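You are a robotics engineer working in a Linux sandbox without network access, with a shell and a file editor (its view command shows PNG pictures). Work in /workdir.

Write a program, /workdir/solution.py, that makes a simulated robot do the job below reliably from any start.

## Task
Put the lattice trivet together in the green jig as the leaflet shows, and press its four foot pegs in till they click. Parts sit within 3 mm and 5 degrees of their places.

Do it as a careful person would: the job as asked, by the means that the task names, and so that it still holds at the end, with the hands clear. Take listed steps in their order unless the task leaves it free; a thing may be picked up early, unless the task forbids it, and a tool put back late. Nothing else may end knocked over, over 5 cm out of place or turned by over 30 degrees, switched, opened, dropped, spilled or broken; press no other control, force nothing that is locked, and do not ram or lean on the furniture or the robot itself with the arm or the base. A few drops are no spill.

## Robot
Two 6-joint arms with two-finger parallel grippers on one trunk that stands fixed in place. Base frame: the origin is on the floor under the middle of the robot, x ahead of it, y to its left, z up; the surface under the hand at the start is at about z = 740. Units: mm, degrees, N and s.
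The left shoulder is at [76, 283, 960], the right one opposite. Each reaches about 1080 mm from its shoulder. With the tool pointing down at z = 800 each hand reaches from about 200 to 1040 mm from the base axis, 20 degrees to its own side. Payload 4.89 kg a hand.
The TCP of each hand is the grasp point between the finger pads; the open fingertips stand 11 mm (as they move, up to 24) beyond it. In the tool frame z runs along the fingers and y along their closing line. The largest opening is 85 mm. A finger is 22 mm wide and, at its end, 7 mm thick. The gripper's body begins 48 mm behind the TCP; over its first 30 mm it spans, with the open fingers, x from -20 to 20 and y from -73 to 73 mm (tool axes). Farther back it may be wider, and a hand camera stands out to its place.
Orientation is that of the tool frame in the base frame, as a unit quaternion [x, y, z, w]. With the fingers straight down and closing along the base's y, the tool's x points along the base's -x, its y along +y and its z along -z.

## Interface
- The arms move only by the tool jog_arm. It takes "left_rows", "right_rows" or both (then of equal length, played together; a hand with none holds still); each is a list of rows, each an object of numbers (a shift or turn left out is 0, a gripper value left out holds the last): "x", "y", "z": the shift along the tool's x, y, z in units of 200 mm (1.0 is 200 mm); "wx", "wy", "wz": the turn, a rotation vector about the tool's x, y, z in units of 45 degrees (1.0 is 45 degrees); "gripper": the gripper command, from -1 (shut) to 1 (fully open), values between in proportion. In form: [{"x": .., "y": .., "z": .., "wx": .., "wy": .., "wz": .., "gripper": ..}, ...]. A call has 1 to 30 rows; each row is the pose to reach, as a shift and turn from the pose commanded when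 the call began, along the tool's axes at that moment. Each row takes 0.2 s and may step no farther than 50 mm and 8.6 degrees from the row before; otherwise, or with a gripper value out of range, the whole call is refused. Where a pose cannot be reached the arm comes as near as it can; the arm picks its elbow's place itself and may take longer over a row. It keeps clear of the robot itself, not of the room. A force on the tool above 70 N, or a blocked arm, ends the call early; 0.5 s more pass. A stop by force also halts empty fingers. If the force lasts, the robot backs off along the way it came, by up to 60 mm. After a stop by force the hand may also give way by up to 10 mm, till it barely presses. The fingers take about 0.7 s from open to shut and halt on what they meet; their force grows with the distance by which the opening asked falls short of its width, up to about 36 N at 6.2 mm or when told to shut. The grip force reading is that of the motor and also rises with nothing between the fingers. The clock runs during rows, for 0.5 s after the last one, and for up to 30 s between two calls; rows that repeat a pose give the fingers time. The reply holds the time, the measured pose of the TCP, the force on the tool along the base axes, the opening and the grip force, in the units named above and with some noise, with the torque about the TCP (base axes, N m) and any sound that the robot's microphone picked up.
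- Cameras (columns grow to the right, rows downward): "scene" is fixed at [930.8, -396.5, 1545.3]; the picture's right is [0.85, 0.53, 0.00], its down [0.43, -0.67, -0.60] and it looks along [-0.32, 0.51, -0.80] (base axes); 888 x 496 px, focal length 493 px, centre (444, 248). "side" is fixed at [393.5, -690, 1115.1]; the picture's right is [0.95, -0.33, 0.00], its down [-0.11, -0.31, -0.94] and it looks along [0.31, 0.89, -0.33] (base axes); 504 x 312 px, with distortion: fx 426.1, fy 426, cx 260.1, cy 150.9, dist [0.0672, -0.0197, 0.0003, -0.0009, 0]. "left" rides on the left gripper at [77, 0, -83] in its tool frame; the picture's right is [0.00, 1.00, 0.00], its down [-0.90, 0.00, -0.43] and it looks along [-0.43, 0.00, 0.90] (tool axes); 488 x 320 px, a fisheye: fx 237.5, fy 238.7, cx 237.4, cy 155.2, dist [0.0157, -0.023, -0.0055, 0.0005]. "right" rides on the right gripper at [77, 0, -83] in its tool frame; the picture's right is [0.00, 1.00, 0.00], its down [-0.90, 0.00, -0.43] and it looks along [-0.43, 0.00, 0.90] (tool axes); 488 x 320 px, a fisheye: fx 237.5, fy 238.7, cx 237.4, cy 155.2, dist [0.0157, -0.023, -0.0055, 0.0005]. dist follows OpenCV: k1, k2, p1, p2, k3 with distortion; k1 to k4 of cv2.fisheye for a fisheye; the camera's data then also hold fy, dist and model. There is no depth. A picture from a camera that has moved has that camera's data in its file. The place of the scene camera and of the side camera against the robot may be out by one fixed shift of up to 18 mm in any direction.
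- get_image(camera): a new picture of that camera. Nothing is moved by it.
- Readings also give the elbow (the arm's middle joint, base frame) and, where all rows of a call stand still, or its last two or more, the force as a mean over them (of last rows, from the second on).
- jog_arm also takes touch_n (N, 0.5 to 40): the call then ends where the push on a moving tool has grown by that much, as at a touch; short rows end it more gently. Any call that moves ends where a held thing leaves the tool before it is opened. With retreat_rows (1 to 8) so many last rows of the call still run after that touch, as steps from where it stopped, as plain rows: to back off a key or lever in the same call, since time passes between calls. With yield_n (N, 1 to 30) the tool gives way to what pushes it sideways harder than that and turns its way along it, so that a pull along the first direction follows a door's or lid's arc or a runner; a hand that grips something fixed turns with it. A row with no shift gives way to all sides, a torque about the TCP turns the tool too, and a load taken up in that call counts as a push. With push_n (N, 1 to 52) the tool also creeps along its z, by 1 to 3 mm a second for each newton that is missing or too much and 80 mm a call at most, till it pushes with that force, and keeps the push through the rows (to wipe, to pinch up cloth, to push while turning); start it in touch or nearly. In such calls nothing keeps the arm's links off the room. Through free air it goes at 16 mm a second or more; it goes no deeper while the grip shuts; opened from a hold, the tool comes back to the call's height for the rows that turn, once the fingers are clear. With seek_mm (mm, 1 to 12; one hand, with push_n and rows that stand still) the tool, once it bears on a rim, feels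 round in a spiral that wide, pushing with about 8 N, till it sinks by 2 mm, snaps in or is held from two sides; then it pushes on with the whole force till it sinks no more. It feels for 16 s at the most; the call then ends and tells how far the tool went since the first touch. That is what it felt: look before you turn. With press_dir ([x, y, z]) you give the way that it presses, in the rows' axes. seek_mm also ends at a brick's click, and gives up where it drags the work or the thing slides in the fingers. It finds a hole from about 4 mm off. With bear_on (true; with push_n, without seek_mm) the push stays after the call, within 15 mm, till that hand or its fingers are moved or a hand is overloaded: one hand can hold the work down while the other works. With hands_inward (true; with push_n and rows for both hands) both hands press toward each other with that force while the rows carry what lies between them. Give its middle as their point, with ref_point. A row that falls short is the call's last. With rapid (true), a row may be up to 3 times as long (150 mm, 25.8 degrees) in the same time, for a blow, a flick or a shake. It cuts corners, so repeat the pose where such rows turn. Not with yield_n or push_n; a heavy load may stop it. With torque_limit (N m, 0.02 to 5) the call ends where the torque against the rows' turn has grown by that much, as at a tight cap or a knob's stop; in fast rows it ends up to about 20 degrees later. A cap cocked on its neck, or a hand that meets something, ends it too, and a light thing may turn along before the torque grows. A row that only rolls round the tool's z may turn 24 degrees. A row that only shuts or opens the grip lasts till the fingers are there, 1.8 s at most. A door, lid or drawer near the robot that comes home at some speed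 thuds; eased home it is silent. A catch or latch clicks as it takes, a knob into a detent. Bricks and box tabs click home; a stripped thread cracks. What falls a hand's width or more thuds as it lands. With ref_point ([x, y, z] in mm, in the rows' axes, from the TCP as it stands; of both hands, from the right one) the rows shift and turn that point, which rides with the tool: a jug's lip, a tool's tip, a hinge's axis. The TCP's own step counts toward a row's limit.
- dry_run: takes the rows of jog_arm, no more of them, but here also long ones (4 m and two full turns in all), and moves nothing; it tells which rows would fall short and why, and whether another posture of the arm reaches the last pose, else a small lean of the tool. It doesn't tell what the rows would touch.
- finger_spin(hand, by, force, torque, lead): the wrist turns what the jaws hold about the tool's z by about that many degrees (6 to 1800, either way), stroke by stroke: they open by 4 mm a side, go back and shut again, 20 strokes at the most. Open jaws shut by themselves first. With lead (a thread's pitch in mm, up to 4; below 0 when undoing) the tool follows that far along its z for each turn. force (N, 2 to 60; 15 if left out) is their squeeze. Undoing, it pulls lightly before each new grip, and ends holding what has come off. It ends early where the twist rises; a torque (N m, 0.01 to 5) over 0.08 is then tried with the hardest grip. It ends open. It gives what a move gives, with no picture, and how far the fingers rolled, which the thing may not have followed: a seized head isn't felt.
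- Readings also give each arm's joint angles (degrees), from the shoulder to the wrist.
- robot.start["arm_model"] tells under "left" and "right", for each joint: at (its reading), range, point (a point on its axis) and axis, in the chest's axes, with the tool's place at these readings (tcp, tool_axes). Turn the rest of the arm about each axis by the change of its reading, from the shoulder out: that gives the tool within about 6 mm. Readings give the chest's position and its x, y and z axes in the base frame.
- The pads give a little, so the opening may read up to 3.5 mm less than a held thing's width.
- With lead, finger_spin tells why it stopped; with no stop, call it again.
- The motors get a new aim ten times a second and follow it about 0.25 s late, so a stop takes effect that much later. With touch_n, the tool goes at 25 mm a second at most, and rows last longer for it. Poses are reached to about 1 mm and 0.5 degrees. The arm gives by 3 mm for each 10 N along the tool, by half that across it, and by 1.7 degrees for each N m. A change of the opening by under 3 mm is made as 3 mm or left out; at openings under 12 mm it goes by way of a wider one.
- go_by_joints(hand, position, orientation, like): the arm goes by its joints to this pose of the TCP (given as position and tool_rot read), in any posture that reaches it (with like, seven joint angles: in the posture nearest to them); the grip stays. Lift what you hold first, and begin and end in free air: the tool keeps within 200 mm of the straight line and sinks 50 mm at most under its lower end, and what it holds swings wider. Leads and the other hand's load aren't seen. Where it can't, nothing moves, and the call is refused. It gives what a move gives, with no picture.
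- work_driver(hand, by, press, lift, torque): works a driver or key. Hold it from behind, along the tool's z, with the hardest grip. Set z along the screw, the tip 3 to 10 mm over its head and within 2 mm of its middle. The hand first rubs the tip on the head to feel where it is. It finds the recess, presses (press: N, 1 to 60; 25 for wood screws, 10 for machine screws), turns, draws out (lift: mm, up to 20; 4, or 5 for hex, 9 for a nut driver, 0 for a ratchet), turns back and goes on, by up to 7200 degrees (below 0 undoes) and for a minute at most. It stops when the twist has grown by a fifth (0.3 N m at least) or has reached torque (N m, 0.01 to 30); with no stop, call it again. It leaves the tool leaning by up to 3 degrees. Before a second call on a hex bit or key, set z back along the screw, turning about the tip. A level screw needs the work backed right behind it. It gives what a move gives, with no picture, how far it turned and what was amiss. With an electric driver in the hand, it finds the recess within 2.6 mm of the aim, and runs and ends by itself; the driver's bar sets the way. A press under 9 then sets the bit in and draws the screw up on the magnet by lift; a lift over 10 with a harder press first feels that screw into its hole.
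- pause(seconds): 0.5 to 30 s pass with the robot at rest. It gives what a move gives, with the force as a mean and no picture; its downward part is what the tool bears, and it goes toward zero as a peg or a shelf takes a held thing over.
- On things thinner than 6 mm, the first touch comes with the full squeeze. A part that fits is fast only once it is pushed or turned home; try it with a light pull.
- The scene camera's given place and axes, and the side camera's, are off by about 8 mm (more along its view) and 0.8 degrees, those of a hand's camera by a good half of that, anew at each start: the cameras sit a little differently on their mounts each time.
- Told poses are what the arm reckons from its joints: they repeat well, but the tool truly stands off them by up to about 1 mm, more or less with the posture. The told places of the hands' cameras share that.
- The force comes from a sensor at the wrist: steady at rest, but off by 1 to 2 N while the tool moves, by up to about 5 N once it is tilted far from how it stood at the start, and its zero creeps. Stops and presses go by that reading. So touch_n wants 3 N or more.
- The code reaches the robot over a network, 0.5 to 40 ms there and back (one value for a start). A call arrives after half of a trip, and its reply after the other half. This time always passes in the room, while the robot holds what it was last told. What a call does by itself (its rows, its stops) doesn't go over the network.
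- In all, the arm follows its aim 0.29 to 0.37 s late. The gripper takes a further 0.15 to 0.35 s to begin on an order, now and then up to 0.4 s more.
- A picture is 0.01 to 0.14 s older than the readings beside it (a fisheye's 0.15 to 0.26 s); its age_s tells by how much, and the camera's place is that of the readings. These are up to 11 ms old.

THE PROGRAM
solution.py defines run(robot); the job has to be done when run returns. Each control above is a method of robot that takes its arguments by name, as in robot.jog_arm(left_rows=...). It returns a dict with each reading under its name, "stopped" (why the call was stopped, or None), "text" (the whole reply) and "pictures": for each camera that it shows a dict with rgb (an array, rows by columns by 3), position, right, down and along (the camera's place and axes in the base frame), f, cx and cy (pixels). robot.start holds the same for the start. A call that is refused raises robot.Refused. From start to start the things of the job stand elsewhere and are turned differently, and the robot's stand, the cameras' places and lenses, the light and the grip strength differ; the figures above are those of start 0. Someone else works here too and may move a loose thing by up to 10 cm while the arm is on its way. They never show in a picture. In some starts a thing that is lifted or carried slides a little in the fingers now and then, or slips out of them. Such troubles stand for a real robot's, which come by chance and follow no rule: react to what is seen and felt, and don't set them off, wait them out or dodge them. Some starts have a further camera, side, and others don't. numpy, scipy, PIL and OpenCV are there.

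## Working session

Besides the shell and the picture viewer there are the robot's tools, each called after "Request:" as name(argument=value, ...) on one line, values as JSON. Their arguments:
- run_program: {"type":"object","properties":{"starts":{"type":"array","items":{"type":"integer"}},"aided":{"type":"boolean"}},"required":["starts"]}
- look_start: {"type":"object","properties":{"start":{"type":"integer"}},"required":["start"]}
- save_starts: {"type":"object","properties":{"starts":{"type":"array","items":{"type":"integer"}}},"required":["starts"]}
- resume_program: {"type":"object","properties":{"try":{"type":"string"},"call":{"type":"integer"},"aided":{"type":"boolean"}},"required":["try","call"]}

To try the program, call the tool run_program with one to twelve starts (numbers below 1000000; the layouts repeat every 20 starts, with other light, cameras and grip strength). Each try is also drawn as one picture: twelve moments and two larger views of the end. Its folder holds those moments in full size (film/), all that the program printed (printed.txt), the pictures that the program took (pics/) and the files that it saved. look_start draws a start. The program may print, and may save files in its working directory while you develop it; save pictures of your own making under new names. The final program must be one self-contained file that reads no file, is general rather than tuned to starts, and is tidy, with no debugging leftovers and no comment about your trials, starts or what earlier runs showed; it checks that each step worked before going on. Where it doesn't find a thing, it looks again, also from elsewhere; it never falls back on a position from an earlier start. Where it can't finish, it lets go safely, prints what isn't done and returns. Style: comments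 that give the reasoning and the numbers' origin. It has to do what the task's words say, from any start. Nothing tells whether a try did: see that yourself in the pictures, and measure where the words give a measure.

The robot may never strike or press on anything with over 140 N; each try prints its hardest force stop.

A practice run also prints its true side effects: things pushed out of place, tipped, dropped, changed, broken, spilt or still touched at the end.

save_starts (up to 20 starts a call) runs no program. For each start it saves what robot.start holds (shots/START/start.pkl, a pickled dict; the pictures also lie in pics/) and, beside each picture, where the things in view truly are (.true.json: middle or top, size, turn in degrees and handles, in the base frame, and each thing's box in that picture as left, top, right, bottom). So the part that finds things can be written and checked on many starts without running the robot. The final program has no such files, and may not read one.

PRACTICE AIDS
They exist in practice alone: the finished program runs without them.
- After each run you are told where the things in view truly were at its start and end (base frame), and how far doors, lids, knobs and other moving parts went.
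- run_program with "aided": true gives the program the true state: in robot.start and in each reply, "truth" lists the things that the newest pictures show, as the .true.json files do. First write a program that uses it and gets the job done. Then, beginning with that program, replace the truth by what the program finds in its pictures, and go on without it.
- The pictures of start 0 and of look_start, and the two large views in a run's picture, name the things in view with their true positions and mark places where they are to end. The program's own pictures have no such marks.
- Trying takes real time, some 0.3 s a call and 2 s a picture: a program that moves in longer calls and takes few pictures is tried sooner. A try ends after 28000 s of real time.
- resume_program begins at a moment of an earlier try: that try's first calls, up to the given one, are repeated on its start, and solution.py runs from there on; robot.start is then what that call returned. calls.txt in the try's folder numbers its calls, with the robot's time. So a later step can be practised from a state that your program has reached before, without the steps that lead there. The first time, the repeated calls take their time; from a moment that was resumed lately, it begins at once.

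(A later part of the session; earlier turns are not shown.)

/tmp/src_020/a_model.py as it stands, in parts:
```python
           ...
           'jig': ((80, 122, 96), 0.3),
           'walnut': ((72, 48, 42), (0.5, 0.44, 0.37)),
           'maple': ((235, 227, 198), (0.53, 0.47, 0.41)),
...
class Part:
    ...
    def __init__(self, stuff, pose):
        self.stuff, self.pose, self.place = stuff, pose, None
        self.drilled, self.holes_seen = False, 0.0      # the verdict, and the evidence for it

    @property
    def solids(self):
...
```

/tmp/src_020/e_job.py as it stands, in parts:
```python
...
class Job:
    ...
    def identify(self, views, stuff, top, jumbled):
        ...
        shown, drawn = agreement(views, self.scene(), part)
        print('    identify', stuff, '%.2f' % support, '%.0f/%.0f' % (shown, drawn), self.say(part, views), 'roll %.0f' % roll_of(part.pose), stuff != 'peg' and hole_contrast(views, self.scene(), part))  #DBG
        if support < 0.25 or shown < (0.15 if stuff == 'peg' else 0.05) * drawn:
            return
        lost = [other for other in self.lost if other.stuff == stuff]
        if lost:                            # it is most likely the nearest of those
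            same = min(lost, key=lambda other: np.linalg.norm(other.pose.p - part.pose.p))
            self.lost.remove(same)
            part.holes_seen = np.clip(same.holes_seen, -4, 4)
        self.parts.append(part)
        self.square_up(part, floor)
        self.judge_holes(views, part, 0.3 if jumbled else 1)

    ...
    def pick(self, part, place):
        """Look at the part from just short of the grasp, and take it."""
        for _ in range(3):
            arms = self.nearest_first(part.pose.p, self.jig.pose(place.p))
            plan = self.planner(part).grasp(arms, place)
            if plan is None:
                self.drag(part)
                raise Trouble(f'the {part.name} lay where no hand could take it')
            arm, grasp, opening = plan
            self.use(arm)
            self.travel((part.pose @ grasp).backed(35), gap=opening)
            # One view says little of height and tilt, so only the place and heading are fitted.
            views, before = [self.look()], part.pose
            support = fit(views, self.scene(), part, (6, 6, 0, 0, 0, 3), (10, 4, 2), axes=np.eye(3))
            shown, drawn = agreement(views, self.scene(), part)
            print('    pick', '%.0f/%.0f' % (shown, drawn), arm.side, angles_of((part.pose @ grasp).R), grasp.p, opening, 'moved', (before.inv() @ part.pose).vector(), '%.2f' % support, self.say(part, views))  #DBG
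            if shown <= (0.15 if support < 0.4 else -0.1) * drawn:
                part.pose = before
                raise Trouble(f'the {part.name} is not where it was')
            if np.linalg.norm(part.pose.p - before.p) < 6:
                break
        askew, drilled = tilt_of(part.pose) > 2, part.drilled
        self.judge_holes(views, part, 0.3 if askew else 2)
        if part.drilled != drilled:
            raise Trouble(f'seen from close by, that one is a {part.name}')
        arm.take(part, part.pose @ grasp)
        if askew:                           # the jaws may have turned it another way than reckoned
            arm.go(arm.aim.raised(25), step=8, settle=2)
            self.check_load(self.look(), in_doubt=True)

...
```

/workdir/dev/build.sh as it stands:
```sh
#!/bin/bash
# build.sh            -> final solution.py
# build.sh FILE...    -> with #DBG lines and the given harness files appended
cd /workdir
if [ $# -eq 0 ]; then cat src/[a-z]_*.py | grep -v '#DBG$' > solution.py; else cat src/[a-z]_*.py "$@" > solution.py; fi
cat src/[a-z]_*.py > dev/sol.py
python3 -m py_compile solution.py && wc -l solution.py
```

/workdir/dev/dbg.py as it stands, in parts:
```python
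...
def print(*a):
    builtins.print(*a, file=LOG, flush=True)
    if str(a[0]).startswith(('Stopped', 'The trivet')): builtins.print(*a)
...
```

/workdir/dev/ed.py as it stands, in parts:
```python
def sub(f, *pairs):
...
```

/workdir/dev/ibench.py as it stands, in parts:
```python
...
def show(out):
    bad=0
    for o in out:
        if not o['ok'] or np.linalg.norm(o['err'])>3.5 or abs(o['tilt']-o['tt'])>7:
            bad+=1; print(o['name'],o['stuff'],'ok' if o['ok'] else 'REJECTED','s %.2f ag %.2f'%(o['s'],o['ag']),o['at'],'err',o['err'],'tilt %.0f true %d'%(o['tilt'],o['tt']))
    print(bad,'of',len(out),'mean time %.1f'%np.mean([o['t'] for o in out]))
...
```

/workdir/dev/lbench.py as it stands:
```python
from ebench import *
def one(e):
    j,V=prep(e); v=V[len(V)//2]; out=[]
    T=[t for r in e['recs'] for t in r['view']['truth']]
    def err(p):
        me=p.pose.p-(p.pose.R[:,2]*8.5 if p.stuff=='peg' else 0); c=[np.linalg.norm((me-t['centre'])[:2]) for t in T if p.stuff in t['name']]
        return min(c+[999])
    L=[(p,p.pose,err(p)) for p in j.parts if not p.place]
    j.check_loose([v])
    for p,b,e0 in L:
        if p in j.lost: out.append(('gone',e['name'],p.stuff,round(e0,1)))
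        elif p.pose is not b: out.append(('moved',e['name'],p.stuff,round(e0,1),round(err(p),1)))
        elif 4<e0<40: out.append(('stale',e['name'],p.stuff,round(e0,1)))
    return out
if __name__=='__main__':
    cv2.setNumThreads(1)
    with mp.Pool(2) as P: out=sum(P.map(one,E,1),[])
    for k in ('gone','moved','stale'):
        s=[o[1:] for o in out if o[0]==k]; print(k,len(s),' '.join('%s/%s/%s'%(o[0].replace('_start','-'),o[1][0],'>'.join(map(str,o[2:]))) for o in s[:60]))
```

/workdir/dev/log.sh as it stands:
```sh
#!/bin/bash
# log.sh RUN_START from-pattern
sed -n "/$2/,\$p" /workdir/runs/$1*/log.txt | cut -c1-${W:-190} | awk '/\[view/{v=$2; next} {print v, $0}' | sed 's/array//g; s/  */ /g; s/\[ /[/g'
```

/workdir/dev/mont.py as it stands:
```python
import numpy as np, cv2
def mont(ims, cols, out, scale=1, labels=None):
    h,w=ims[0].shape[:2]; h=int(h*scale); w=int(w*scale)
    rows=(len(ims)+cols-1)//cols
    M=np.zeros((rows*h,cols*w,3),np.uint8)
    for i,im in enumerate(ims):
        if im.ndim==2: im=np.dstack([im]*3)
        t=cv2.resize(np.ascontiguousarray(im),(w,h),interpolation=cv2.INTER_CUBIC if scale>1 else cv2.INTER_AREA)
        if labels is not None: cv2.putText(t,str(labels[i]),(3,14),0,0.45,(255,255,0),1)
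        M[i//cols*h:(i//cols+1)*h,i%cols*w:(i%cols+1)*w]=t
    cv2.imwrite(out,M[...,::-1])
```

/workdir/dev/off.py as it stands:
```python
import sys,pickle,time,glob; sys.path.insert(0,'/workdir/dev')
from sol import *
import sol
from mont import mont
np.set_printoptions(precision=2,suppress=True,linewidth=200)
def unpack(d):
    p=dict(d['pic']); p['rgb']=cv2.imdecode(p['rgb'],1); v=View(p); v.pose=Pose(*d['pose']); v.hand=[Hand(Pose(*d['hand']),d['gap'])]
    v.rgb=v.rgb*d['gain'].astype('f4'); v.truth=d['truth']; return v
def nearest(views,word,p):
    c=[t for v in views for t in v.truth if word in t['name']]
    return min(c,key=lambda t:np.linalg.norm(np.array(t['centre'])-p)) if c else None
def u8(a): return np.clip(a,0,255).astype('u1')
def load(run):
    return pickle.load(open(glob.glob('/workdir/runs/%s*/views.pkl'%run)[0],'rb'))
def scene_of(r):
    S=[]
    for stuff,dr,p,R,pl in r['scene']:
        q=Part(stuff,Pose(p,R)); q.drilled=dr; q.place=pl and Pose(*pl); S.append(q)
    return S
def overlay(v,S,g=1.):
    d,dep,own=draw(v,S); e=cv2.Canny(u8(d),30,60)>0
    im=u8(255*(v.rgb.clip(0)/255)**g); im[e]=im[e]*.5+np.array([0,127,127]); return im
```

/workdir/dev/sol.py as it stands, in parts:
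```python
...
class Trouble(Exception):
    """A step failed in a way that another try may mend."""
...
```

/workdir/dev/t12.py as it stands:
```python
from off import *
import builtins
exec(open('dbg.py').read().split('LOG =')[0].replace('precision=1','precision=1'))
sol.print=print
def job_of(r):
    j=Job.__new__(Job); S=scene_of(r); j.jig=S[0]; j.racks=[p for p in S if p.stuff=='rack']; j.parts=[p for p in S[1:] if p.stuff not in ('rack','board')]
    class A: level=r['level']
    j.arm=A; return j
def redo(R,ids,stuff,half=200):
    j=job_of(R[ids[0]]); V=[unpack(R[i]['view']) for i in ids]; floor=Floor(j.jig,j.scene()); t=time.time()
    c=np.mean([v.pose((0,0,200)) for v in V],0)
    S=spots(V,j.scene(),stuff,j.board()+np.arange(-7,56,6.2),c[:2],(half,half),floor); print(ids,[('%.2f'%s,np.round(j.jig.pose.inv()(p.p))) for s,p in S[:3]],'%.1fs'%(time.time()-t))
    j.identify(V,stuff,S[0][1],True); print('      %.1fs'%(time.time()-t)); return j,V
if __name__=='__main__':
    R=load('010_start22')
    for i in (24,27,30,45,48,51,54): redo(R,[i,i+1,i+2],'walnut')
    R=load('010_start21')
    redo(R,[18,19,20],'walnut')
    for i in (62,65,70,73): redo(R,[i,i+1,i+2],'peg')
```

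```bash
cd /workdir/dev && cat ibench.py sbench.py | head -70; ls -la /tmp/*.pkl
```

```text
from ebench import *
TOP={o['name']:o for t in 'abc' for o in pickle.load(open('/tmp/spots_%s.pkl'%t,'rb'))}
def ident(e):
    o=TOP[e['name']]
    if o['top'] is None or o['far']>60 or (e['stuff']=='peg' and 0): return None
    j,V=prep(e); n=len(j.parts); got={}
    fb=sol.fit_best
    def spy(views,scene,part,*a,**k):
        s=fb(views,scene,part,*a,**k); got.update(s=s,part=part); return s
    sol.fit_best=spy; t0=time.time()
    j.identify(V,e['stuff'],Pose(o['top'][:3],turn(*o['top'][3:])),True); sol.fit_best=fb
    p=got['part']; t=e['truth']; me=p.pose.p-(p.pose.R[:,2]*8.5 if p.stuff=='peg' else 0); sh,dr=agreement(V,j.scene(),p)
    return dict(name=e['name'],stuff=p.stuff,ok=len(j.parts)>n,s=got['s'],ag=sh/max(dr,1),err=me-t['centre'],tilt=tilt_of(p.pose),tt=t.get('tilt',0),t=time.time()-t0,at=o['at'],pose=p.pose.vector())
def show(out):
    bad=0
    for o in out:
        if not o['ok'] or np.linalg.norm(o['err'])>3.5 or abs(o['tilt']-o['tt'])>7:
            bad+=1; print(o['name'],o['stuff'],'ok' if o['ok'] else 'REJECTED','s %.2f ag %.2f'%(o['s'],o['ag']),o['at'],'err',o['err'],'tilt %.0f true %d'%(o['tilt'],o['tt']))
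    print(bad,'of',len(out),'mean time %.1f'%np.mean([o['t'] for o in out]))
if __name__=='__main__':
    cv2.setNumThreads(1)
    sel=[e for e in E if e['stuff'] in sys.argv[2:] or e['name'] in sys.argv[2:]]
    with mp.Pool(2) as P: out=[o for o in P.map(ident,sel,1) if o]
    pickle.dump(out,open('/tmp/ident_%s.pkl'%sys.argv[1],'wb')); show(out)
from t12 import *
import re,os,multiprocessing as mp
sol.print=lambda *a:None
def one(d):
    if not os.path.exists(d+'/views.pkl') or not os.path.exists(d+'/log.txt'): return []
    R=pickle.load(open(d+'/views.pkl','rb')); groups=[]; cur=None
    for line in open(d+'/log.txt'):
        m=re.search(r'\[view (\d+)\]',line)
        if line.startswith('calib'): cur=[]; groups.append(cur)
        elif m and cur is not None and len(cur)<3: cur.append(int(m.group(1)))
        elif not m: cur=None
    out=[]
    for ids in groups:
        if not ids: continue
        j=job_of(R[ids[0]]); V=[unpack(R[i]['view']) for i in ids]; side=1 if R[ids[0]]['side']=='left' else -1
        last=job_of(R[min(groups[-1][-1]+1,len(R)-1)])
        mid=j.jig.pose((np.mean(BOARD_X),side*BOARD_Y[1]/2,0))[:2]
        for stuff,h in (('maple',HEIGHT),):
            T=[p.pose.p for p in last.parts if p.stuff==stuff]; tr=[];fa=[]
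            for s,top in spots(V,j.scene(),stuff,[j.board()+h],mid,(260,260)):
                x,y,_=j.jig.pose.inv()(top.p)
                if not(BOARD_X[0]<x<BOARD_X[1] and side*y>0): continue
                (tr if T and min(np.linalg.norm(t[:2]-top.p[:2]) for t in T)<12 else fa).append((round(float(s),2),int(x),int(y)))
            out.append('%s %d true %s false %s'%(os.path.basename(d),side,[t[0] for t in tr],[f for f in fa if f[0]>.28]))
    return out
if __name__=='__main__':
    cv2.setNumThreads(1)
    with mp.Pool(2) as P:
        for o in P.imap(one,sorted(sum([glob.glob('/workdir/runs/%s_start*'%r) for r in sys.argv[1:]],[])),1):
            for l in o:
                if 'true [] false []' not in l: print(l,flush=True)
-rw-r--r-- 1 agent agent       196 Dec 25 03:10 /tmp/M0.pkl
-rw-r--r-- 1 agent agent     46072 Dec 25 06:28 /tmp/bench_a.pkl
-rw-r--r-- 1 agent agent     88209 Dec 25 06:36 /tmp/bench_b.pkl
-rw-r--r-- 1 agent agent     79753 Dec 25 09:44 /tmp/bench_c0.pkl
-rw-r--r-- 1 agent agent     79753 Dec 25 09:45 /tmp/bench_c1.pkl
-rw-r--r-- 1 agent agent     46072 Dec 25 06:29 /tmp/bench_k0.5.pkl
-rw-r--r-- 1 agent agent     46072 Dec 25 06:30 /tmp/bench_k0.7.pkl
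-rw-r--r-- 1 agent agent     46072 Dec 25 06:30 /tmp/bench_k0.85.pkl
-rw-r--r-- 1 agent agent     46072 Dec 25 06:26 /tmp/bench_old.pkl
-rw-r--r-- 1 agent agent   4474136 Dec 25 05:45 /tmp/col.pkl
-rw-r--r-- 1 agent agent 200089504 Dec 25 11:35 /tmp/episodes.pkl
-rw-r--r-- 1 agent agent     58292 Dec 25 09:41 /tmp/ident_a.pkl
-rw-r--r-- 1 agent agent     58292 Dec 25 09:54 /tmp/ident_b.pkl
-rw-r--r-- 1 agent agent     32597 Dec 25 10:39 /tmp/ident_c.pkl
-rw-r--r-- 1 agent agent     25851 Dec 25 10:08 /tmp/ident_cw.pkl
-rw-r--r-- 1 agent agent       250 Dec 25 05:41 /tmp/pegcases.pkl
-rw-r--r-- 1 agent agent 204999944 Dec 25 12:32 /tmp/picks.pkl
-rw-r--r-- 1 agent agent     74417 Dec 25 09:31 /tmp/spots_a.pkl
-rw-r--r-- 1 agent agent     32860 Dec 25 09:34 /tmp/spots_b.pkl
-rw-r--r-- 1 agent agent     32860 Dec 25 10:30 /tmp/spots_c.pkl
```

```bash
cd /workdir/dev && export OMP_NUM_THREADS=1 && python3 - <<'E'
from ed import sub
sub('a_model.py',
"'walnut': ((72, 48, 42), (0.5, 0.44, 0.37)),","'walnut': ((76, 53, 44), (0.47, 0.4, 0.35)),",
"""        self.drilled, self.holes_seen = False, 0.0      # the verdict, and the evidence for it
""","""        self.drilled, self.holes_seen = False, 0.0      # the verdict, and the evidence for it
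        self.found_twice = False                        # a search showed it where it was before
""")
sub('e_job.py',
"""            part.holes_seen = np.clip(same.holes_seen, -4, 4)
""","""            part.holes_seen = np.clip(same.holes_seen, -4, 4)
            part.found_twice = np.linalg.norm(same.pose.p - part.pose.p) < 3
""",
"""                part.pose = before
                raise Trouble(f'the {part.name} is not where it was')
""","""                part.pose = before
                if not part.found_twice:    # else this one view is at fault; the fingers will tell
                    raise Trouble(f'the {part.name} is not where it was')
""")
E
cd /workdir && dev/build.sh dev/dbg.py >/dev/null && cd dev && python3 - <<'E'
import pickle,sys
sys.argv=['x']
from ibench import show
show(pickle.load(open('/tmp/ident_cw.pkl','rb')))
E
echo ---; time timeout 570 python3 ibench.py dw walnut
```

```text
011_start40:23 walnut REJECTED s 0.29 ag 0.27 [ 52. 208.  -3.] err [ 1.1  3.6 -1.2] tilt 6 true 0
013_start73:28 walnut ok s 0.62 ag 0.58 [67. 22.  9.] err [ 1.1  0.1 -0.7] tilt 9 true 0
013_start78:43 walnut REJECTED s 0.34 ag 0.34 [-14. 369.  -3.] err [-1.4 -4.  -6.7] tilt 175 true 0
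3 of 64 mean time 10.6
---multiprocessing.pool.RemoteTraceback: 
"""
Traceback (most recent call last):
  File "/workdir/dev/ibench.py", line 4, in ident
    o=TOP[e['name']]
      ~~~^^^^^^^^^^^
KeyError: '017_start120:22'
"""

The above exception was the direct cause of the following exception:

Traceback (most recent call last):
  File "/workdir/dev/ibench.py", line 23, in <module>
    with mp.Pool(2) as P: out=[o for o in P.map(ident,sel,1) if o]
                                          ~~~~~^^^^^^^^^^^^^
KeyError: '017_start120:22'

real	7m2.484s
user	13m34.004s
sys	0m0.598s
```

```bash
cd /workdir/dev && export OMP_NUM_THREADS=1 && head -12 episodes.py | cut -c1-200; sed -i "s/for t in 'abc'/for t in 'abcd'/" ibench.py; (python3 episodes.py && python3 ebench.py d walnut && python3 ibench.py dw walnut) > /tmp/dw.txt 2>&1; cat /tmp/dw.txt | cut -c1-200
```

```text
from off import *
import re,os
E=[]
for d in sorted(glob.glob('/workdir/runs/01[0-9]_start*')+glob.glob('/workdir/runs/02[0-9]_start*')):
    if not os.path.exists(d+'/views.pkl') or not os.path.exists(d+'/log.txt'): continue
    R=pickle.load(open(d+'/views.pkl','rb')); ids=[]; fresh=False; seen=[]
    for line in open(d+'/log.txt'):
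        m=re.search(r'\[view (\d+)\]',line)
        if m: ids.append(int(m.group(1))); continue
        if 'trying again' in line: fresh=True; ids=[]
        elif line.startswith('      jig'): ids=[]
        elif line.startswith('    spots') and fresh and ids:
Still running in the background as job /tmp/bash_jobs.1000/3aee6ee68673 (pid 9160).
```

```bash
cat /tmp/dw.txt | cut -c1-200
```

```text
366 {'walnut': 117, 'maple': 195, 'peg': 54}
{'name': 'drilled walnut slat', 'centre': [636.0, 317.0, 769.0], 'size': [180.0, 18.0, 20.0], 'yaw': -88.0, 'tilt': 0, 'foot_top_z': [759.0, 779.0]}
016_start115:39 walnut rank 9 true 0.00 false 0.42 [-121.   69.    5.] tilt 18 [array([-164.,   68.,  -13.])] far 118
walnut true [0.5 0.6 0.7] false [0.2 0.3 0.4]
011_start40:23 walnut ok s 0.40 ag 0.33 [ 52. 208.  -3.] err [-1.9  1.3 -1.4] tilt 33 true 0
013_start73:28 walnut ok s 0.63 ag 0.65 [67. 22.  9.] err [ 1.1  0.1 -0.7] tilt 9 true 0
013_start78:43 walnut ok s 0.37 ag 0.40 [-14. 369.  -3.] err [-1.1 -3.4 -6.8] tilt 175 true 0
3 of 107 mean time 14.7
```

```bash
cd /workdir && python3 - <<'E'
import glob,re,collections,os
C=collections.Counter(); n=0; with_=0
for d in sorted(glob.glob('runs/01[0-9]_start*')):
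    f=d+'/log.txt' if os.path.exists(d+'/log.txt') else d+'/printed.txt'
    L=[l for l in open(f) if '[view' not in l]; n+=1; got=[]
    for i,l in enumerate(L):
        if 'slipped out' in l and not any('SABOTAGE' in x for x in L[max(i-3,0):i]):
            got.append([k for k in('walnut','maple','peg') if k in l][0])
    C.update(got); with_+=bool(got)
    if 'peg' in got: print(d,got)
print(n,with_,C)
E
cd dev; export OMP_NUM_THREADS=1; timeout 500 python3 tbench.py 017 018 | tail -5; timeout 200 python3 lbench.py | cut -c1-400
```

```text
runs/016_start114 ['walnut', 'peg']
83 23 Counter({'walnut': 18, 'maple': 17, 'peg': 1})
Counter({('pDDp', 1): 24, ('DpDp', -1): 24})
gone 2 013-82:25/w/108.7 018-146:60/m/19.0
moved 12 013-74:19/m/1.0>3.8 013-75:54/m/15.5>1.1 013-78:156/m/3.7>0.8 013-78:185/m/3.7>1.1 013-78:191/m/3.7>0.7 013-78:209/m/3.7>2.2 013-79:31/m/1.4>0.4 016-111:34/m/0.4>2.4 016-111:42/m/4.7>1.0 016-115:39/m/3.0>2.1 017-135:31/m/0.4>2.6 018-144:19/m/0.2>3.1
stale 18 011-40:23/w/4.1 011-40:23/w/4.5 011-40:23/p/4.6 011-40:23/p/4.9 013-72:22/m/6.0 013-75:46/m/15.5 013-78:185/m/23.9 013-78:191/m/23.9 013-78:209/m/23.9 016-118:27/w/30.9 016-118:33/w/30.9 017-129:19/m/4.5 017-129:25/m/4.5 017-129:37/m/4.5 017-129:45/m/4.5 017-129:57/m/4.5 017-129:63/m/4.5 017-129:67/m/4.5
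```

```bash
cd /workdir && dev/build.sh dev/dbg.py dev/sab.py && cp -r src /tmp/src_021
```

```text
1886 solution.py
```

Request:
run_program(starts=[150,152,153,154,155,156,157,158,159,160], aided=true)

```text
start 150: the program ran to its end; ended at 1169 s after 507 calls; force stops 0; side effects: none; picture: runs/019_start150/film.png
truly, at the start (base frame, mm): drilled walnut slat middle [696.0, 215.0, 769.0], turned -88.0 degrees; drilled maple slat middle [752.0, -275.0, 769.0], turned -92.0 degrees; plain walnut slat middle [640.0, 215.0, 769.0], turned -89.0 degrees; plain maple slat middle [808.0, -275.0, 769.0], turned -91.0 degrees; plain walnut slat middle [808.0, 215.0, 769.0], turned -91.0 degrees; plain maple slat middle [696.0, -275.0, 769.0], turned -89.0 degrees; drilled walnut slat middle [752.0, 215.0, 769.0], turned -92.0 degrees; drilled maple slat middle [640.0, -275.0, 769.0], turned -88.0 degrees; foot peg middle [858.0, 45.0, 774.0], turned -90.0 degrees; foot peg middle [858.0, -5.0, 774.0], turned -90.0 degrees; foot peg middle [858.0, -55.0, 774.0], turned -90.0 degrees; foot peg middle [858.0, -105.0, 774.0], turned -90.0 degrees; trivet jig middle [703.0, -30.0, 766.0], turned -90.0 degrees; trivet kit board middle [745.0, -30.0, 757.0], turned -90.0 degrees
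truly, at the end (base frame, mm): drilled walnut slat middle [635.0, -31.0, 778.0], turned -90.0 degrees; drilled maple slat middle [704.0, 38.0, 777.0], turned -180.0 degrees; plain walnut slat middle [681.0, -31.0, 777.0], turned -90.0 degrees; plain maple slat middle [704.0, -54.0, 777.0], turned -180.0 degrees; plain walnut slat middle [727.0, -30.0, 777.0], turned -90.0 degrees; plain maple slat middle [704.0, -8.0, 777.0], turned 0.0 degrees; drilled walnut slat middle [773.0, -31.0, 778.0], turned -90.0 degrees; drilled maple slat middle [704.0, -100.0, 777.0], turned 0.0 degrees; foot peg middle [772.0, 38.0, 785.0], turned -90.0 degrees; foot peg middle [635.0, 38.0, 785.0], turned -90.0 degrees; foot peg middle [635.0, -100.0, 785.0], turned -90.0 degrees; foot peg middle [773.0, -100.0, 785.0], turned -90.0 degrees; oak drawer pull middle [455.0, -740.0, 754.0], turned 87.0 degrees; walnut candle block middle [535.0, -750.0, 754.0], turned 98.0 degrees
The trivet is together and its four pegs are home.

start 152: the program ran to its end; ended at 1317 s after 571 calls; force stops 0; side effects: none; picture: runs/019_start152/film.png
truly, at the start (base frame, mm): drilled walnut slat middle [746.0, 365.0, 769.0], turned -88.0 degrees; drilled maple slat middle [802.0, -125.0, 769.0], turned -92.0 degrees; plain walnut slat middle [690.0, 365.0, 769.0], turned -89.0 degrees; plain maple slat middle [858.0, -125.0, 769.0], turned -91.0 degrees; plain walnut slat middle [858.0, 365.0, 769.0], turned -91.0 degrees; plain maple slat middle [746.0, -125.0, 769.0], turned -89.0 degrees; drilled walnut slat middle [802.0, 365.0, 769.0], turned -92.0 degrees; drilled maple slat middle [690.0, -125.0, 769.0], turned -88.0 degrees; foot peg middle [908.0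, 195.0, 774.0], turned -90.0 degrees; foot peg middle [908.0, 145.0, 774.0], turned -90.0 degrees; foot peg middle [908.0, 95.0, 774.0], turned -90.0 degrees; foot peg middle [908.0, 45.0, 774.0], turned -90.0 degrees; trivet jig middle [753.0, 120.0, 766.0], turned -90.0 degrees; trivet kit board middle [795.0, 120.0, 757.0], turned -90.0 degrees
truly, at the end (base frame, mm): drilled walnut slat middle [685.0, 120.0, 778.0], turned -90.0 degrees; drilled maple slat middle [754.0, 188.0, 777.0], turned 180.0 degrees; plain walnut slat middle [731.0, 120.0, 777.0], turned -90.0 degrees; plain maple slat middle [754.0, 97.0, 777.0], turned 180.0 degrees; plain walnut slat middle [777.0, 120.0, 777.0], turned -90.0 degrees; plain maple slat middle [754.0, 143.0, 777.0], turned -180.0 degrees; drilled walnut slat middle [823.0, 119.0, 778.0], turned -90.0 degrees; drilled maple slat middle [754.0, 51.0, 777.0], turned 0.0 degrees; foot peg middle [685.0, 188.0, 785.0], turned -57.0 degrees; foot peg middle [823.0, 188.0, 785.0], turned -91.0 degrees; foot peg middle [685.0, 50.0, 785.0], turned -91.0 degrees; foot peg middle [823.0, 50.0, 785.0], turned -90.0 degrees; oak drawer pull middle [505.0, -590.0, 754.0], turned 87.0 degrees; walnut candle block middle [585.0, -600.0, 754.0], turned 98.0 degrees; beech door wedge middle [670.0, -590.0, 754.0], turned 94.0 degrees
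The trivet is together and its four pegs are home.

start 153: the program ran to its end; ended at 1230 s after 536 calls; force stops 0; side effects: none; picture: runs/019_start153/film.png
truly, at the start (base frame, mm): drilled walnut slat middle [746.0, 365.0, 769.0], turned -88.0 degrees; drilled maple slat middle [802.0, -125.0, 769.0], turned -92.0 degrees; plain walnut slat middle [690.0, 365.0, 769.0], turned -89.0 degrees; plain maple slat middle [858.0, -125.0, 769.0], turned -91.0 degrees; plain walnut slat middle [858.0, 365.0, 769.0], turned -91.0 degrees; plain maple slat middle [746.0, -125.0, 769.0], turned -89.0 degrees; drilled walnut slat middle [802.0, 365.0, 769.0], turned -92.0 degrees; drilled maple slat middle [690.0, -125.0, 769.0], turned -88.0 degrees; foot peg middle [908.0, 195.0, 774.0], turned -90.0 degrees; foot peg middle [908.0, 145.0, 774.0], turned -90.0 degrees; foot peg middle [908.0, 95.0, 774.0], turned -90.0 degrees; foot peg middle [908.0, 45.0, 774.0], turned -90.0 degrees; trivet jig middle [753.0, 120.0, 766.0], turned -90.0 degrees; trivet kit board middle [795.0, 120.0, 757.0], turned -90.0 degrees
truly, at the end (base frame, mm): drilled walnut slat middle [684.0, 119.0, 778.0], turned -90.0 degrees; drilled maple slat middle [753.0, 51.0, 777.0], turned 0.0 degrees; plain walnut slat middle [730.0, 120.0, 777.0], turned -90.0 degrees; plain maple slat middle [753.0, 97.0, 777.0], turned -180.0 degrees; plain walnut slat middle [776.0, 120.0, 777.0], turned -90.0 degrees; plain maple slat middle [753.0, 143.0, 777.0], turned -180.0 degrees; drilled walnut slat middle [822.0, 120.0, 778.0], turned -90.0 degrees; drilled maple slat middle [753.0, 189.0, 777.0], turned 0.0 degrees; foot peg middle [822.0, 189.0,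 785.0], turned -90.0 degrees; foot peg middle [684.0, 50.0, 785.0], turned -90.0 degrees; foot peg middle [684.0, 188.0, 785.0], turned -90.0 degrees; foot peg middle [822.0, 51.0, 785.0], turned -89.0 degrees; oak drawer pull middle [505.0, -590.0, 754.0], turned 87.0 degrees; walnut candle block middle [585.0, -600.0, 754.0], turned 98.0 degrees; beech door wedge middle [670.0, -590.0, 754.0], turned 94.0 degrees
The trivet is together and its four pegs are home.

start 154: the program ran to its end; ended at 912 s after 439 calls; force stops 0; side effects: none; picture: runs/019_start154/film.png
truly, at the start (base frame, mm): drilled walnut slat middle [646.0, 215.0, 769.0], turned -88.0 degrees; drilled maple slat middle [702.0, -275.0, 769.0], turned -92.0 degrees; plain walnut slat middle [590.0, 215.0, 769.0], turned -89.0 degrees; plain maple slat middle [758.0, -275.0, 769.0], turned -91.0 degrees; plain walnut slat middle [758.0, 215.0, 769.0], turned -91.0 degrees; plain maple slat middle [646.0, -275.0, 769.0], turned -89.0 degrees; drilled walnut slat middle [702.0, 215.0, 769.0], turned -92.0 degrees; drilled maple slat middle [590.0, -275.0, 769.0], turned -88.0 degrees; foot peg middle [808.0, 45.0, 774.0], turned -90.0 degrees; foot peg middle [808.0, -5.0, 774.0], turned -90.0 degrees; foot peg middle [808.0, -55.0, 774.0], turned -90.0 degrees; foot peg middle [808.0, -105.0, 774.0], turned -90.0 degrees; trivet jig middle [653.0, -30.0, 766.0], turned -90.0 degrees; trivet kit board middle [695.0, -30.0, 757.0], turned -90.0 degrees
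truly, at the end (base frame, mm): drilled walnut slat middle [585.0, -29.0, 778.0], turned -90.0 degrees; drilled maple slat middle [654.0, 40.0, 777.0], turned 180.0 degrees; plain walnut slat middle [631.0, -29.0, 777.0], turned -90.0 degrees; plain maple slat middle [654.0, -52.0, 777.0], turned -180.0 degrees; plain walnut slat middle [677.0, -29.0, 777.0], turned -90.0 degrees; plain maple slat middle [654.0, -6.0, 777.0], turned 0.0 degrees; drilled walnut slat middle [723.0, -29.0, 778.0], turned -90.0 degrees; drilled maple slat middle [654.0, -98.0, 777.0], turned 0.0 degrees; foot peg middle [723.0, 40.0, 785.0], turned -90.0 degrees; foot peg middle [585.0, -98.0, 785.0], turned -90.0 degrees; foot peg middle [585.0, 40.0, 785.0], turned -101.0 degrees; foot peg middle [723.0, -98.0, 785.0], turned -90.0 degrees; oak drawer pull middle [405.0, -740.0, 754.0], turned 87.0 degrees; walnut candle block middle [485.0, -750.0, 754.0], turned 98.0 degrees; beech door wedge middle [570.0, -740.0, 754.0], turned 94.0 degrees
The trivet is together and its four pegs are home.

start 155: the program ran to its end; ended at 1070 s after 488 calls; force stops 0; side effects: none; picture: runs/019_start155/film.png
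truly, at the start (base frame, mm): drilled walnut slat middle [596.0, 265.0, 769.0], turned -88.0 degrees; drilled maple slat middle [652.0, -225.0, 769.0], turned -92.0 degrees; plain walnut slat middle [540.0, 265.0, 769.0], turned -89.0 degrees; plain maple slat middle [708.0, -225.0, 769.0], turned -91.0 degrees; plain walnut slat middle [708.0, 265.0, 769.0], turned -91.0 degrees; plain maple slat middle [596.0, -225.0, 769.0], turned -89.0 degrees; drilled walnut slat middle [652.0, 265.0, 769.0], turned -92.0 degrees; drilled maple slat middle [540.0, -225.0, 769.0], turned -88.0 degrees; foot peg middle [758.0, 95.0, 774.0], turned -90.0 degrees; foot peg middle [758.0, 45.0, 774.0], turned -90.0 degrees; foot peg middle [758.0, -5.0, 774.0], turned -90.0 degrees; foot peg middle [758.0, -55.0, 774.0], turned -90.0 degrees; trivet jig middle [603.0, 20.0, 766.0], turned -90.0 degrees; trivet kit board middle [645.0, 20.0, 757.0], turned -90.0 degrees
truly, at the end (base frame, mm): drilled walnut slat middle [535.0, 21.0, 778.0], turned -90.0 degrees; drilled maple slat middle [604.0, 90.0, 777.0], turned 180.0 degrees; plain walnut slat middle [581.0, 21.0, 777.0], turned -90.0 degrees; plain maple slat middle [604.0, -2.0, 777.0], turned 180.0 degrees; plain walnut slat middle [627.0, 21.0, 777.0], turned -90.0 degrees; plain maple slat middle [604.0, 44.0, 777.0], turned -180.0 degrees; drilled walnut slat middle [673.0, 21.0, 778.0], turned -90.0 degrees; drilled maple slat middle [604.0, -48.0, 777.0], turned 0.0 degrees; foot peg middle [673.0, 90.0, 785.0], turned -90.0 degrees; foot peg middle [535.0, 90.0, 785.0], turned -90.0 degrees; foot peg middle [535.0, -48.0, 785.0], turned -91.0 degrees; foot peg middle [673.0, -48.0, 785.0], turned -91.0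 degrees; walnut candle block middle [435.0, -700.0, 754.0], turned 98.0 degrees; oak drawer pull middle [355.0, -690.0, 754.0], turned 87.0 degrees; beech door wedge middle [520.0, -690.0, 754.0], turned 94.0 degrees
The trivet is together and its four pegs are home.

start 156: the program ran to its end; ended at 742 s after 245 calls; force stops 0; side effects: none; picture: runs/019_start156/film.png
truly, at the start (base frame, mm): drilled walnut slat middle [646.0, 265.0, 769.0], turned -88.0 degrees; drilled maple slat middle [702.0, -225.0, 769.0], turned -92.0 degrees; plain walnut slat middle [590.0, 265.0, 769.0], turned -89.0 degrees; plain maple slat middle [758.0, -225.0, 769.0], turned -91.0 degrees; plain walnut slat middle [758.0, 265.0, 769.0], turned -91.0 degrees; plain maple slat middle [646.0, -225.0, 769.0], turned -89.0 degrees; drilled walnut slat middle [702.0, 265.0, 769.0], turned -92.0 degrees; drilled maple slat middle [590.0, -225.0, 769.0], turned -88.0 degrees; foot peg middle [808.0, 95.0, 774.0], turned -90.0 degrees; foot peg middle [808.0, 45.0, 774.0], turned -90.0 degrees; foot peg middle [808.0, -5.0, 774.0], turned -90.0 degrees; foot peg middle [808.0, -55.0, 774.0], turned -90.0 degrees; trivet jig middle [653.0, 20.0, 766.0], turned -90.0 degrees; trivet kit board middle [695.0, 20.0, 757.0], turned -90.0 degrees
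truly, at the end (base frame, mm): drilled walnut slat middle [646.0, 265.0, 769.0], turned -88.0 degrees; drilled maple slat middle [702.0, -225.0, 769.0], turned -92.0 degrees; plain walnut slat middle [590.0, 265.0, 769.0], turned -89.0 degrees; plain maple slat middle [758.0, -225.0, 769.0], turned -91.0 degrees; plain walnut slat middle [758.0, 265.0, 769.0], turned -91.0 degrees; plain maple slat middle [646.0, -225.0, 769.0], turned -89.0 degrees; drilled walnut slat middle [702.0, 265.0, 769.0], turned -92.0 degrees; drilled maple slat middle [590.0, -225.0, 769.0], turned -88.0 degrees; foot peg middle [808.0, 95.0, 774.0], turned -90.0 degrees; foot peg middle [808.0, 45.0, 774.0], turned -90.0 degrees; foot peg middle [808.0, -5.0, 774.0], turned -90.0 degrees; foot peg middle [808.0, -55.0, 774.0], turned -90.0 degrees; oak drawer pull middle [405.0, -690.0, 754.0], turned 87.0 degrees; walnut candle block middle [485.0, -700.0, 754.0], turned 98.0 degrees; beech door wedge middle [570.0, -690.0, 754.0], turned 94.0 degrees
Stopped: a walnut part was not found

start 157: the program ran to its end; ended at 684 s after 348 calls; force stops 0; side effects: none; picture: runs/019_start157/film.png
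truly, at the start (base frame, mm): drilled walnut slat middle [646.0, 315.0, 769.0], turned -88.0 degrees; drilled maple slat middle [702.0, -175.0, 769.0], turned -92.0 degrees; plain walnut slat middle [590.0, 315.0, 769.0], turned -89.0 degrees; plain maple slat middle [758.0, -175.0, 769.0], turned -91.0 degrees; plain walnut slat middle [758.0, 315.0, 769.0], turned -91.0 degrees; plain maple slat middle [646.0, -175.0, 769.0], turned -89.0 degrees; drilled walnut slat middle [702.0, 315.0, 769.0], turned -92.0 degrees; drilled maple slat middle [590.0, -175.0, 769.0], turned -88.0 degrees; foot peg middle [808.0, 145.0, 774.0], turned -90.0 degrees; foot peg middle [808.0, 95.0, 774.0], turned -90.0 degrees; foot peg middle [808.0, 45.0, 774.0], turned -90.0 degrees; foot peg middle [808.0, -5.0, 774.0], turned -90.0 degrees; trivet jig middle [653.0, 70.0, 766.0], turned -90.0 degrees; trivet kit board middle [695.0, 70.0, 757.0], turned -90.0 degrees; trivet leaflet middle [978.0, 33.0, 873.0], turned -87.0 degrees
truly, at the end (base frame, mm): drilled walnut slat middle [585.0, 70.0, 778.0], turned -90.0 degrees; drilled maple slat middle [654.0, 139.0, 777.0], turned -180.0 degrees; plain walnut slat middle [631.0, 70.0, 777.0], turned -90.0 degrees; plain maple slat middle [654.0, 47.0, 777.0], turned -180.0 degrees; plain walnut slat middle [677.0, 70.0, 777.0], turned -90.0 degrees; plain maple slat middle [654.0, 93.0, 777.0], turned 0.0 degrees; drilled walnut slat middle [723.0, 70.0, 778.0], turned -90.0 degrees; drilled maple slat middle [654.0, 1.0, 777.0], turned 0.0 degrees; foot peg middle [723.0, 139.0, 785.0], turned -90.0 degrees; foot peg middle [585.0, 1.0, 785.0], turned -91.0 degrees; foot peg middle [585.0, 138.0, 785.0], turned -90.0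 degrees; foot peg middle [723.0, 1.0, 785.0], turned -90.0 degrees; oak drawer pull middle [405.0, -640.0, 754.0], turned 87.0 degrees; walnut candle block middle [485.0, -650.0, 754.0], turned 98.0 degrees; beech door wedge middle [570.0, -640.0, 754.0], turned 94.0 degrees; trivet jig middle [654.0, 70.0, 766.0], turned -90.0 degrees
The trivet is together and its four pegs are home.

start 158: the program ran to its end; ended at 1276 s after 553 calls; force stops 0; side effects: none; picture: runs/019_start158/film.png
truly, at the start (base frame, mm): drilled walnut slat middle [596.0, 215.0, 769.0], turned -88.0 degrees; drilled maple slat middle [652.0, -275.0, 769.0], turned -92.0 degrees; plain walnut slat middle [540.0, 215.0, 769.0], turned -89.0 degrees; plain maple slat middle [708.0, -275.0, 769.0], turned -91.0 degrees; plain walnut slat middle [708.0, 215.0, 769.0], turned -91.0 degrees; plain maple slat middle [596.0, -275.0, 769.0], turned -89.0 degrees; drilled walnut slat middle [652.0, 215.0, 769.0], turned -92.0 degrees; drilled maple slat middle [540.0, -275.0, 769.0], turned -88.0 degrees; foot peg middle [758.0, 45.0, 774.0], turned -90.0 degrees; foot peg middle [758.0, -5.0, 774.0], turned -90.0 degrees; foot peg middle [758.0, -55.0, 774.0], turned -90.0 degrees; foot peg middle [758.0, -105.0, 774.0], turned -90.0 degrees; trivet jig middle [603.0, -30.0, 766.0], turned -90.0 degrees; trivet kit board middle [645.0, -30.0, 757.0], turned -90.0 degrees
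truly, at the end (base frame, mm): drilled walnut slat middle [535.0, -30.0, 778.0], turned -90.0 degrees; drilled maple slat middle [604.0, 39.0, 777.0], turned -180.0 degrees; plain walnut slat middle [581.0, -30.0, 777.0], turned -90.0 degrees; plain maple slat middle [604.0, -53.0, 777.0], turned -180.0 degrees; plain walnut slat middle [627.0, -30.0, 777.0], turned -90.0 degrees; plain maple slat middle [604.0, -7.0, 777.0], turned -180.0 degrees; drilled walnut slat middle [673.0, -30.0, 778.0], turned -90.0 degrees; drilled maple slat middle [604.0, -99.0, 777.0], turned 0.0 degrees; foot peg middle [673.0, 39.0, 785.0], turned -90.0 degrees; foot peg middle [535.0, -99.0, 785.0], turned -90.0 degrees; foot peg middle [535.0, 39.0, 785.0], turned -90.0 degrees; foot peg middle [673.0, -99.0, 785.0], turned -90.0 degrees; oak drawer pull middle [355.0, -740.0, 754.0], turned 87.0 degrees; walnut candle block middle [435.0, -750.0, 754.0], turned 98.0 degrees; beech door wedge middle [520.0, -740.0, 754.0], turned 94.0 degrees
The trivet is together and its four pegs are home.

start 159: the program ran to its end; ended at 1266 s after 552 calls; force stops 0; side effects: none; picture: runs/019_start159/film.png
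truly, at the start (base frame, mm): drilled walnut slat middle [646.0, 265.0, 769.0], turned -88.0 degrees; drilled maple slat middle [702.0, -225.0, 769.0], turned -92.0 degrees; plain walnut slat middle [590.0, 265.0, 769.0], turned -89.0 degrees; plain maple slat middle [758.0, -225.0, 769.0], turned -91.0 degrees; plain walnut slat middle [758.0, 265.0, 769.0], turned -91.0 degrees; plain maple slat middle [646.0, -225.0, 769.0], turned -89.0 degrees; drilled walnut slat middle [702.0, 265.0, 769.0], turned -92.0 degrees; drilled maple slat middle [590.0, -225.0, 769.0], turned -88.0 degrees; foot peg middle [808.0, 95.0, 774.0], turned -90.0 degrees; foot peg middle [808.0, 45.0, 774.0], turned -90.0 degrees; foot peg middle [808.0, -5.0, 774.0], turned -90.0 degrees; foot peg middle [808.0, -55.0, 774.0], turned -90.0 degrees; trivet jig middle [653.0, 20.0, 766.0], turned -90.0 degrees; trivet kit board middle [695.0, 20.0, 757.0], turned -90.0 degrees
truly, at the end (base frame, mm): drilled walnut slat middle [585.0, 20.0, 778.0], turned -90.0 degrees; drilled maple slat middle [654.0, 89.0, 777.0], turned 180.0 degrees; plain walnut slat middle [631.0, 20.0, 777.0], turned -90.0 degrees; plain maple slat middle [654.0, -3.0, 777.0], turned 180.0 degrees; plain walnut slat middle [677.0, 20.0, 777.0], turned -90.0 degrees; plain maple slat middle [654.0, 43.0, 777.0], turned 0.0 degrees; drilled walnut slat middle [723.0, 20.0, 778.0], turned -90.0 degrees; drilled maple slat middle [654.0, -49.0, 777.0], turned 0.0 degrees; foot peg middle [723.0, 89.0, 785.0], turned -90.0 degrees; foot peg middle [585.0, 89.0, 785.0], turned -90.0 degrees; foot peg middle [585.0, -49.0, 785.0], turned -90.0 degrees; foot peg middle [723.0, -49.0, 785.0], turned -90.0 degrees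; oak drawer pull middle [405.0, -690.0, 754.0], turned 87.0 degrees; walnut candle block middle [485.0, -700.0, 754.0], turned 98.0 degrees; beech door wedge middle [570.0, -690.0, 754.0], turned 94.0 degrees
The trivet is together and its four pegs are home.

start 160: the program ran to its end; ended at 1226 s after 539 calls; force stops 0; side effects: none; picture: runs/019_start160/film.png
truly, at the start (base frame, mm): drilled walnut slat middle [646.0, 315.0, 769.0], turned -88.0 degrees; drilled maple slat middle [702.0, -175.0, 769.0], turned -92.0 degrees; plain walnut slat middle [590.0, 315.0, 769.0], turned -89.0 degrees; plain maple slat middle [758.0, -175.0, 769.0], turned -91.0 degrees; plain walnut slat middle [758.0, 315.0, 769.0], turned -91.0 degrees; plain maple slat middle [646.0, -175.0, 769.0], turned -89.0 degrees; drilled walnut slat middle [702.0, 315.0, 769.0], turned -92.0 degrees; drilled maple slat middle [590.0, -175.0, 769.0], turned -88.0 degrees; foot peg middle [808.0, 145.0, 774.0], turned -90.0 degrees; foot peg middle [808.0, 95.0, 774.0], turned -90.0 degrees; foot peg middle [808.0, 45.0, 774.0], turned -90.0 degrees; foot peg middle [808.0, -5.0, 774.0], turned -90.0 degrees; trivet jig middle [653.0, 70.0, 766.0], turned -90.0 degrees; trivet kit board middle [695.0, 70.0, 757.0], turned -90.0 degrees; trivet leaflet middle [980.0, 70.0, 873.0], turned -90.0 degrees
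truly, at the end (base frame, mm): drilled walnut slat middle [585.0, 70.0, 778.0], turned -90.0 degrees; drilled maple slat middle [653.0, 139.0, 777.0], turned -180.0 degrees; plain walnut slat middle [631.0, 70.0, 777.0], turned -90.0 degrees; plain maple slat middle [654.0, 47.0, 777.0], turned -180.0 degrees; plain walnut slat middle [677.0, 70.0, 777.0], turned -90.0 degrees; plain maple slat middle [654.0, 93.0, 777.0], turned -180.0 degrees; drilled walnut slat middle [723.0, 70.0, 778.0], turned -90.0 degrees; drilled maple slat middle [654.0, 1.0, 777.0], turned 0.0 degrees; foot peg middle [723.0, 139.0, 785.0], turned -90.0 degrees; foot peg middle [585.0, 139.0, 785.0], turned -90.0 degrees; foot peg middle [585.0, 1.0, 785.0], turned -90.0 degrees; foot peg middle [723.0, 1.0, 785.0], turned -92.0 degrees; oak drawer pull middle [405.0, -640.0, 754.0], turned 87.0 degrees; walnut candle block middle [485.0, -650.0, 754.0], turned 98.0 degrees; beech door wedge middle [570.0, -640.0, 754.0], turned 94.0 degrees; trivet jig middle [654.0, 70.0, 766.0], turned -90.0 degrees
The trivet is together and its four pegs are home.
```

```bash
cd /workdir/dev && ./log.sh 019_start156 'locate' | head -50; python3 - <<'E'
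from off import *
R=load('019_start156'); print([(i,r['side'][0],np.round(r['view']['gain'],1).tolist()) for i,r in enumerate(R[:20])])
E
```

```text
 locate 1 0.93
1] locate 1 0.96
2] locate 1 0.98
3] locate 1 0.92
4] locate 1 0.97
5] locate 1 1.00
5] calib left [2.3 1.2 4.8 -0. -0.1 -0.1 652.9 20.1 772.2 -0.1] 5 rms 0.16
8] identify walnut 0.97 2511/3853 @[104. 245. -3.] tilt 1 err [-0.2 -0.2 0.5] tt 0 roll -1 0.03162795312042825
8] identify peg 0.82 44/182 @[155. 24. 2.] tilt 9 err [-0.1 -1. 0.3] tt 0 roll -2 False
9] locate 1 0.95
10] locate 1 0.94
11] locate 1 0.93
12] locate 1 0.98
13] locate 1 0.97
13] calib right [-3.3 4. -5.4 0.1 0.3 0. 653. 20. 771.5 0.2] 5 rms 0.15
16] identify maple 0.82 844/1230 @[-64. -245. -3.] tilt 0 err [-0.3 -0.6 -0.3] tt 0 roll -0 1.044726911825182
16] identify maple 0.68 2251/3334 @[-8. -245. -3.] tilt 0 err [-0.2 -0.3 -0.5] tt 0 roll -0 -0.0029854515930590026
16] identify maple 0.70 1839/3761 @[104. -246. -4.] tilt 0 err [0.5 -0.1 -1.7] tt 0 roll 0 -0.009208387468072728
16] identify maple 0.67 2102/3479 @[48. -246. -3.] tilt 1 err [-0.5 -0.3 -0.5] tt 0 roll 1 0.7757067656348715
16] identify peg 0.86 77/179 @[155. -25. 3.] tilt 9 err [0.3 0.7 0. ] tt 0 roll 5 False
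16] identify peg 0.63 70/177 @[154. -76. 4.] tilt 4 err [-0.3 -0.1 1.1] tt 0 roll 1 False
19] spots [('0.24', ([13., 192., 30.])), ('0.19', ([-39., 198., 42.])), ('0.18', ([35., 180., 5.])), ('0.14', ([196., -63., 5.]))]
20] spots [('0.22', ([-22., -106., 11.])), ('0.17', ([-112., -22., 11.])), ('0.15', ([-300., 3., -14.])), ('0.15', ([-300., -215., -14.]))]
21] spots [('0.77', ([-69., 244., 5.])), ('0.70', ([-15., 244., 5.])), ('0.58', ([-38., 232., 36.])), ('0.39', ([-93., 238., 42.]))]
24] spots [('0.34', ([43., 246., 5.])), ('0.14', ([-11., 254., 42.])), ('0.10', ([85., 439., 11.]))]
27] spots []
30] spots [('0.23', ([45., 248., 5.])), ('0.15', ([167., 245., 36.])), ('0.11', ([180., 103., 17.])), ('0.11', ([183., 387., 11.]))]
33] spots [('0.38', ([45., 248., 5.])), ('0.14', ([161., 327., 42.])), ('0.14', ([160., 133., 42.])), ('0.12', ([113., 427., -1.]))]
36] spots []
37] spots [('0.24', ([-20., -105., 11.])), ('0.19', ([7., 93., 17.])), ('0.17', ([100., 2., 11.])), ('0.15', ([-99., 25., 11.]))]
38] spots [('0.64', ([49., 246., 5.])), ('0.36', ([-7., 247., 5.])), ('0.27', ([-61., 245., 5.])), ('0.24', ([97., 238., 23.]))]
41] spots [('0.20', ([47., 246., 5.])), ('0.15', ([201., 246., 11.])), ('0.11', ([214., 104., -14.])), ('0.11', ([19., 252., 42.]))]
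44] spots [('0.19', ([45., 246., 5.])), ('0.15', ([175., 242., 30.])), ('0.12', ([191., 384., 5.])), ('0.11', ([54., 112., 5.]))]
47] spots [('0.35', ([45., 246., 5.])), ('0.13', ([-9., 253., 42.])), ('0.12', ([35., 368., 42.])), ('0.10', ([75., 428., 17.]))]
50] spots []
51] spots [('0.69', ([-396., -1., 5.])), ('0.56', ([-428., -5., 30.])), ('0.54', ([-406., -217., -1.])), ('0.47', ([-419., 29., -14.]))]
54] spots [('0.37', ([-470., -57., -14.])), ('0.24', ([-419., 21., -14.])), ('0.22', ([-363., 136., 42.])), ('0.21', ([-444., -5., 23.]))]
57] spots [('0.10', ([-264., -44., -1.]))]
58] spots [('0.57', ([-399., -49., -1.])), ('0.46', ([-23., 243., 5.])), ('0.45', ([-430., 177., -14.])), ('0.45', ([-394., 195., -14.]))]
61] spots [('0.21', ([-471., -87., -14.])), ('0.14', ([-533., -219., 42.])), ('0.12', ([-437., -47., -14.])), ('0.12', ([-537., -245., 42.]))]
64] spots [('0.28', ([45., 247., 5.])), ('0.15', ([175., 232., 23.])), ('0.11', ([173., 374., 23.])), ('0.10', ([-1., 239., 42.]))]
67] spots []
68] spots [('0.15', ([92., -319., 17.])), ('0.15', ([66., -313., 42.])), ('0.15', ([-307., -183., -14.])), ('0.15', ([-298., -433., -1.]))]
69] spots [('0.62', ([38., 244., 5.])), ('0.60', ([-16., 246., 5.])), ('0.56', ([12., 244., 36.])), ('0.49', ([-70., 246., 5.]))]
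72] spots [('0.18', ([46., 248., 5.])), ('0.15', ([184., 235., 36.])), ('0.15', ([210., 239., -8.])), ('0.12', ([71., 109., 5.]))]
75] spots [('0.24', ([46., 248., 5.])), ('0.15', ([182., 241., 17.])), ('0.11', ([181., 99., 17.])), ('0.11', ([178., 383., 17.]))]
78] spots [('0.24', ([46., 248., 5.])), ('0.15', ([178., 243., 42.])), ('0.15', ([204., 243., -1.])), ('0.13', ([156., 435., 5.]))]
79] spots [('0.36', ([48., 252., 5.])), ('0.23', ([98., 258., 17.])), ('0.17', ([171., 456., 42.])), ('0.15', ([169., 190., 42.]))]
82] spots [('0.15', ([184., 258., 42.])), ('0.15', ([208., 248., -1.])), ('0.15', ([46., 248., 5.])), ('0.11', ([213., 106., -14.]))]
83] spots [('0.15', ([188., -326., 17.])), ('0.15', ([-100., -437., -14.])), ('0.15', ([-101., -197., 5.])), ('0.14', ([183., -472., 23.]))]
[(0, 'l', [1.0, 1.0, 1.0]), (1, 'l', [1.0, 1.1, 1.2]), (2, 'l', [1.0, 1.1, 1.2]), (3, 'l', [1.0, 1.1, 1.2]), (4, 'l', [1.1, 1.2, 1.3]), (5, 'l', [1.0, 1.1, 1.2]), (6, 'l', [1.2, 1.4, 1.5]), (7, 'l', [1.3, 1.5, 1.7]), (8, 'l', [1.2, 1.4, 1.5]), (9, 'r', [1.0, 1.1, 1.2]), (10, 'r', [1.0, 1.1, 1.2]), (11, 'r', [1.0, 1.1, 1.2]), (12, 'r', [1.1, 1.2, 1.3]), (13, 'r', [1.0, 1.1, 1.1]), (14, 'r', [1.0, 1.0, 1.1]), (15, 'r', [0.9, 0.9, 0.9]), (16, 'r', [1.0, 1.0, 1.1]), (17, 'r', [0.9, 1.0, 1.1]), (18, 'r', [1.0, 1.1, 1.2]), (19, 'r', [0.9, 0.9, 1.0])]
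```

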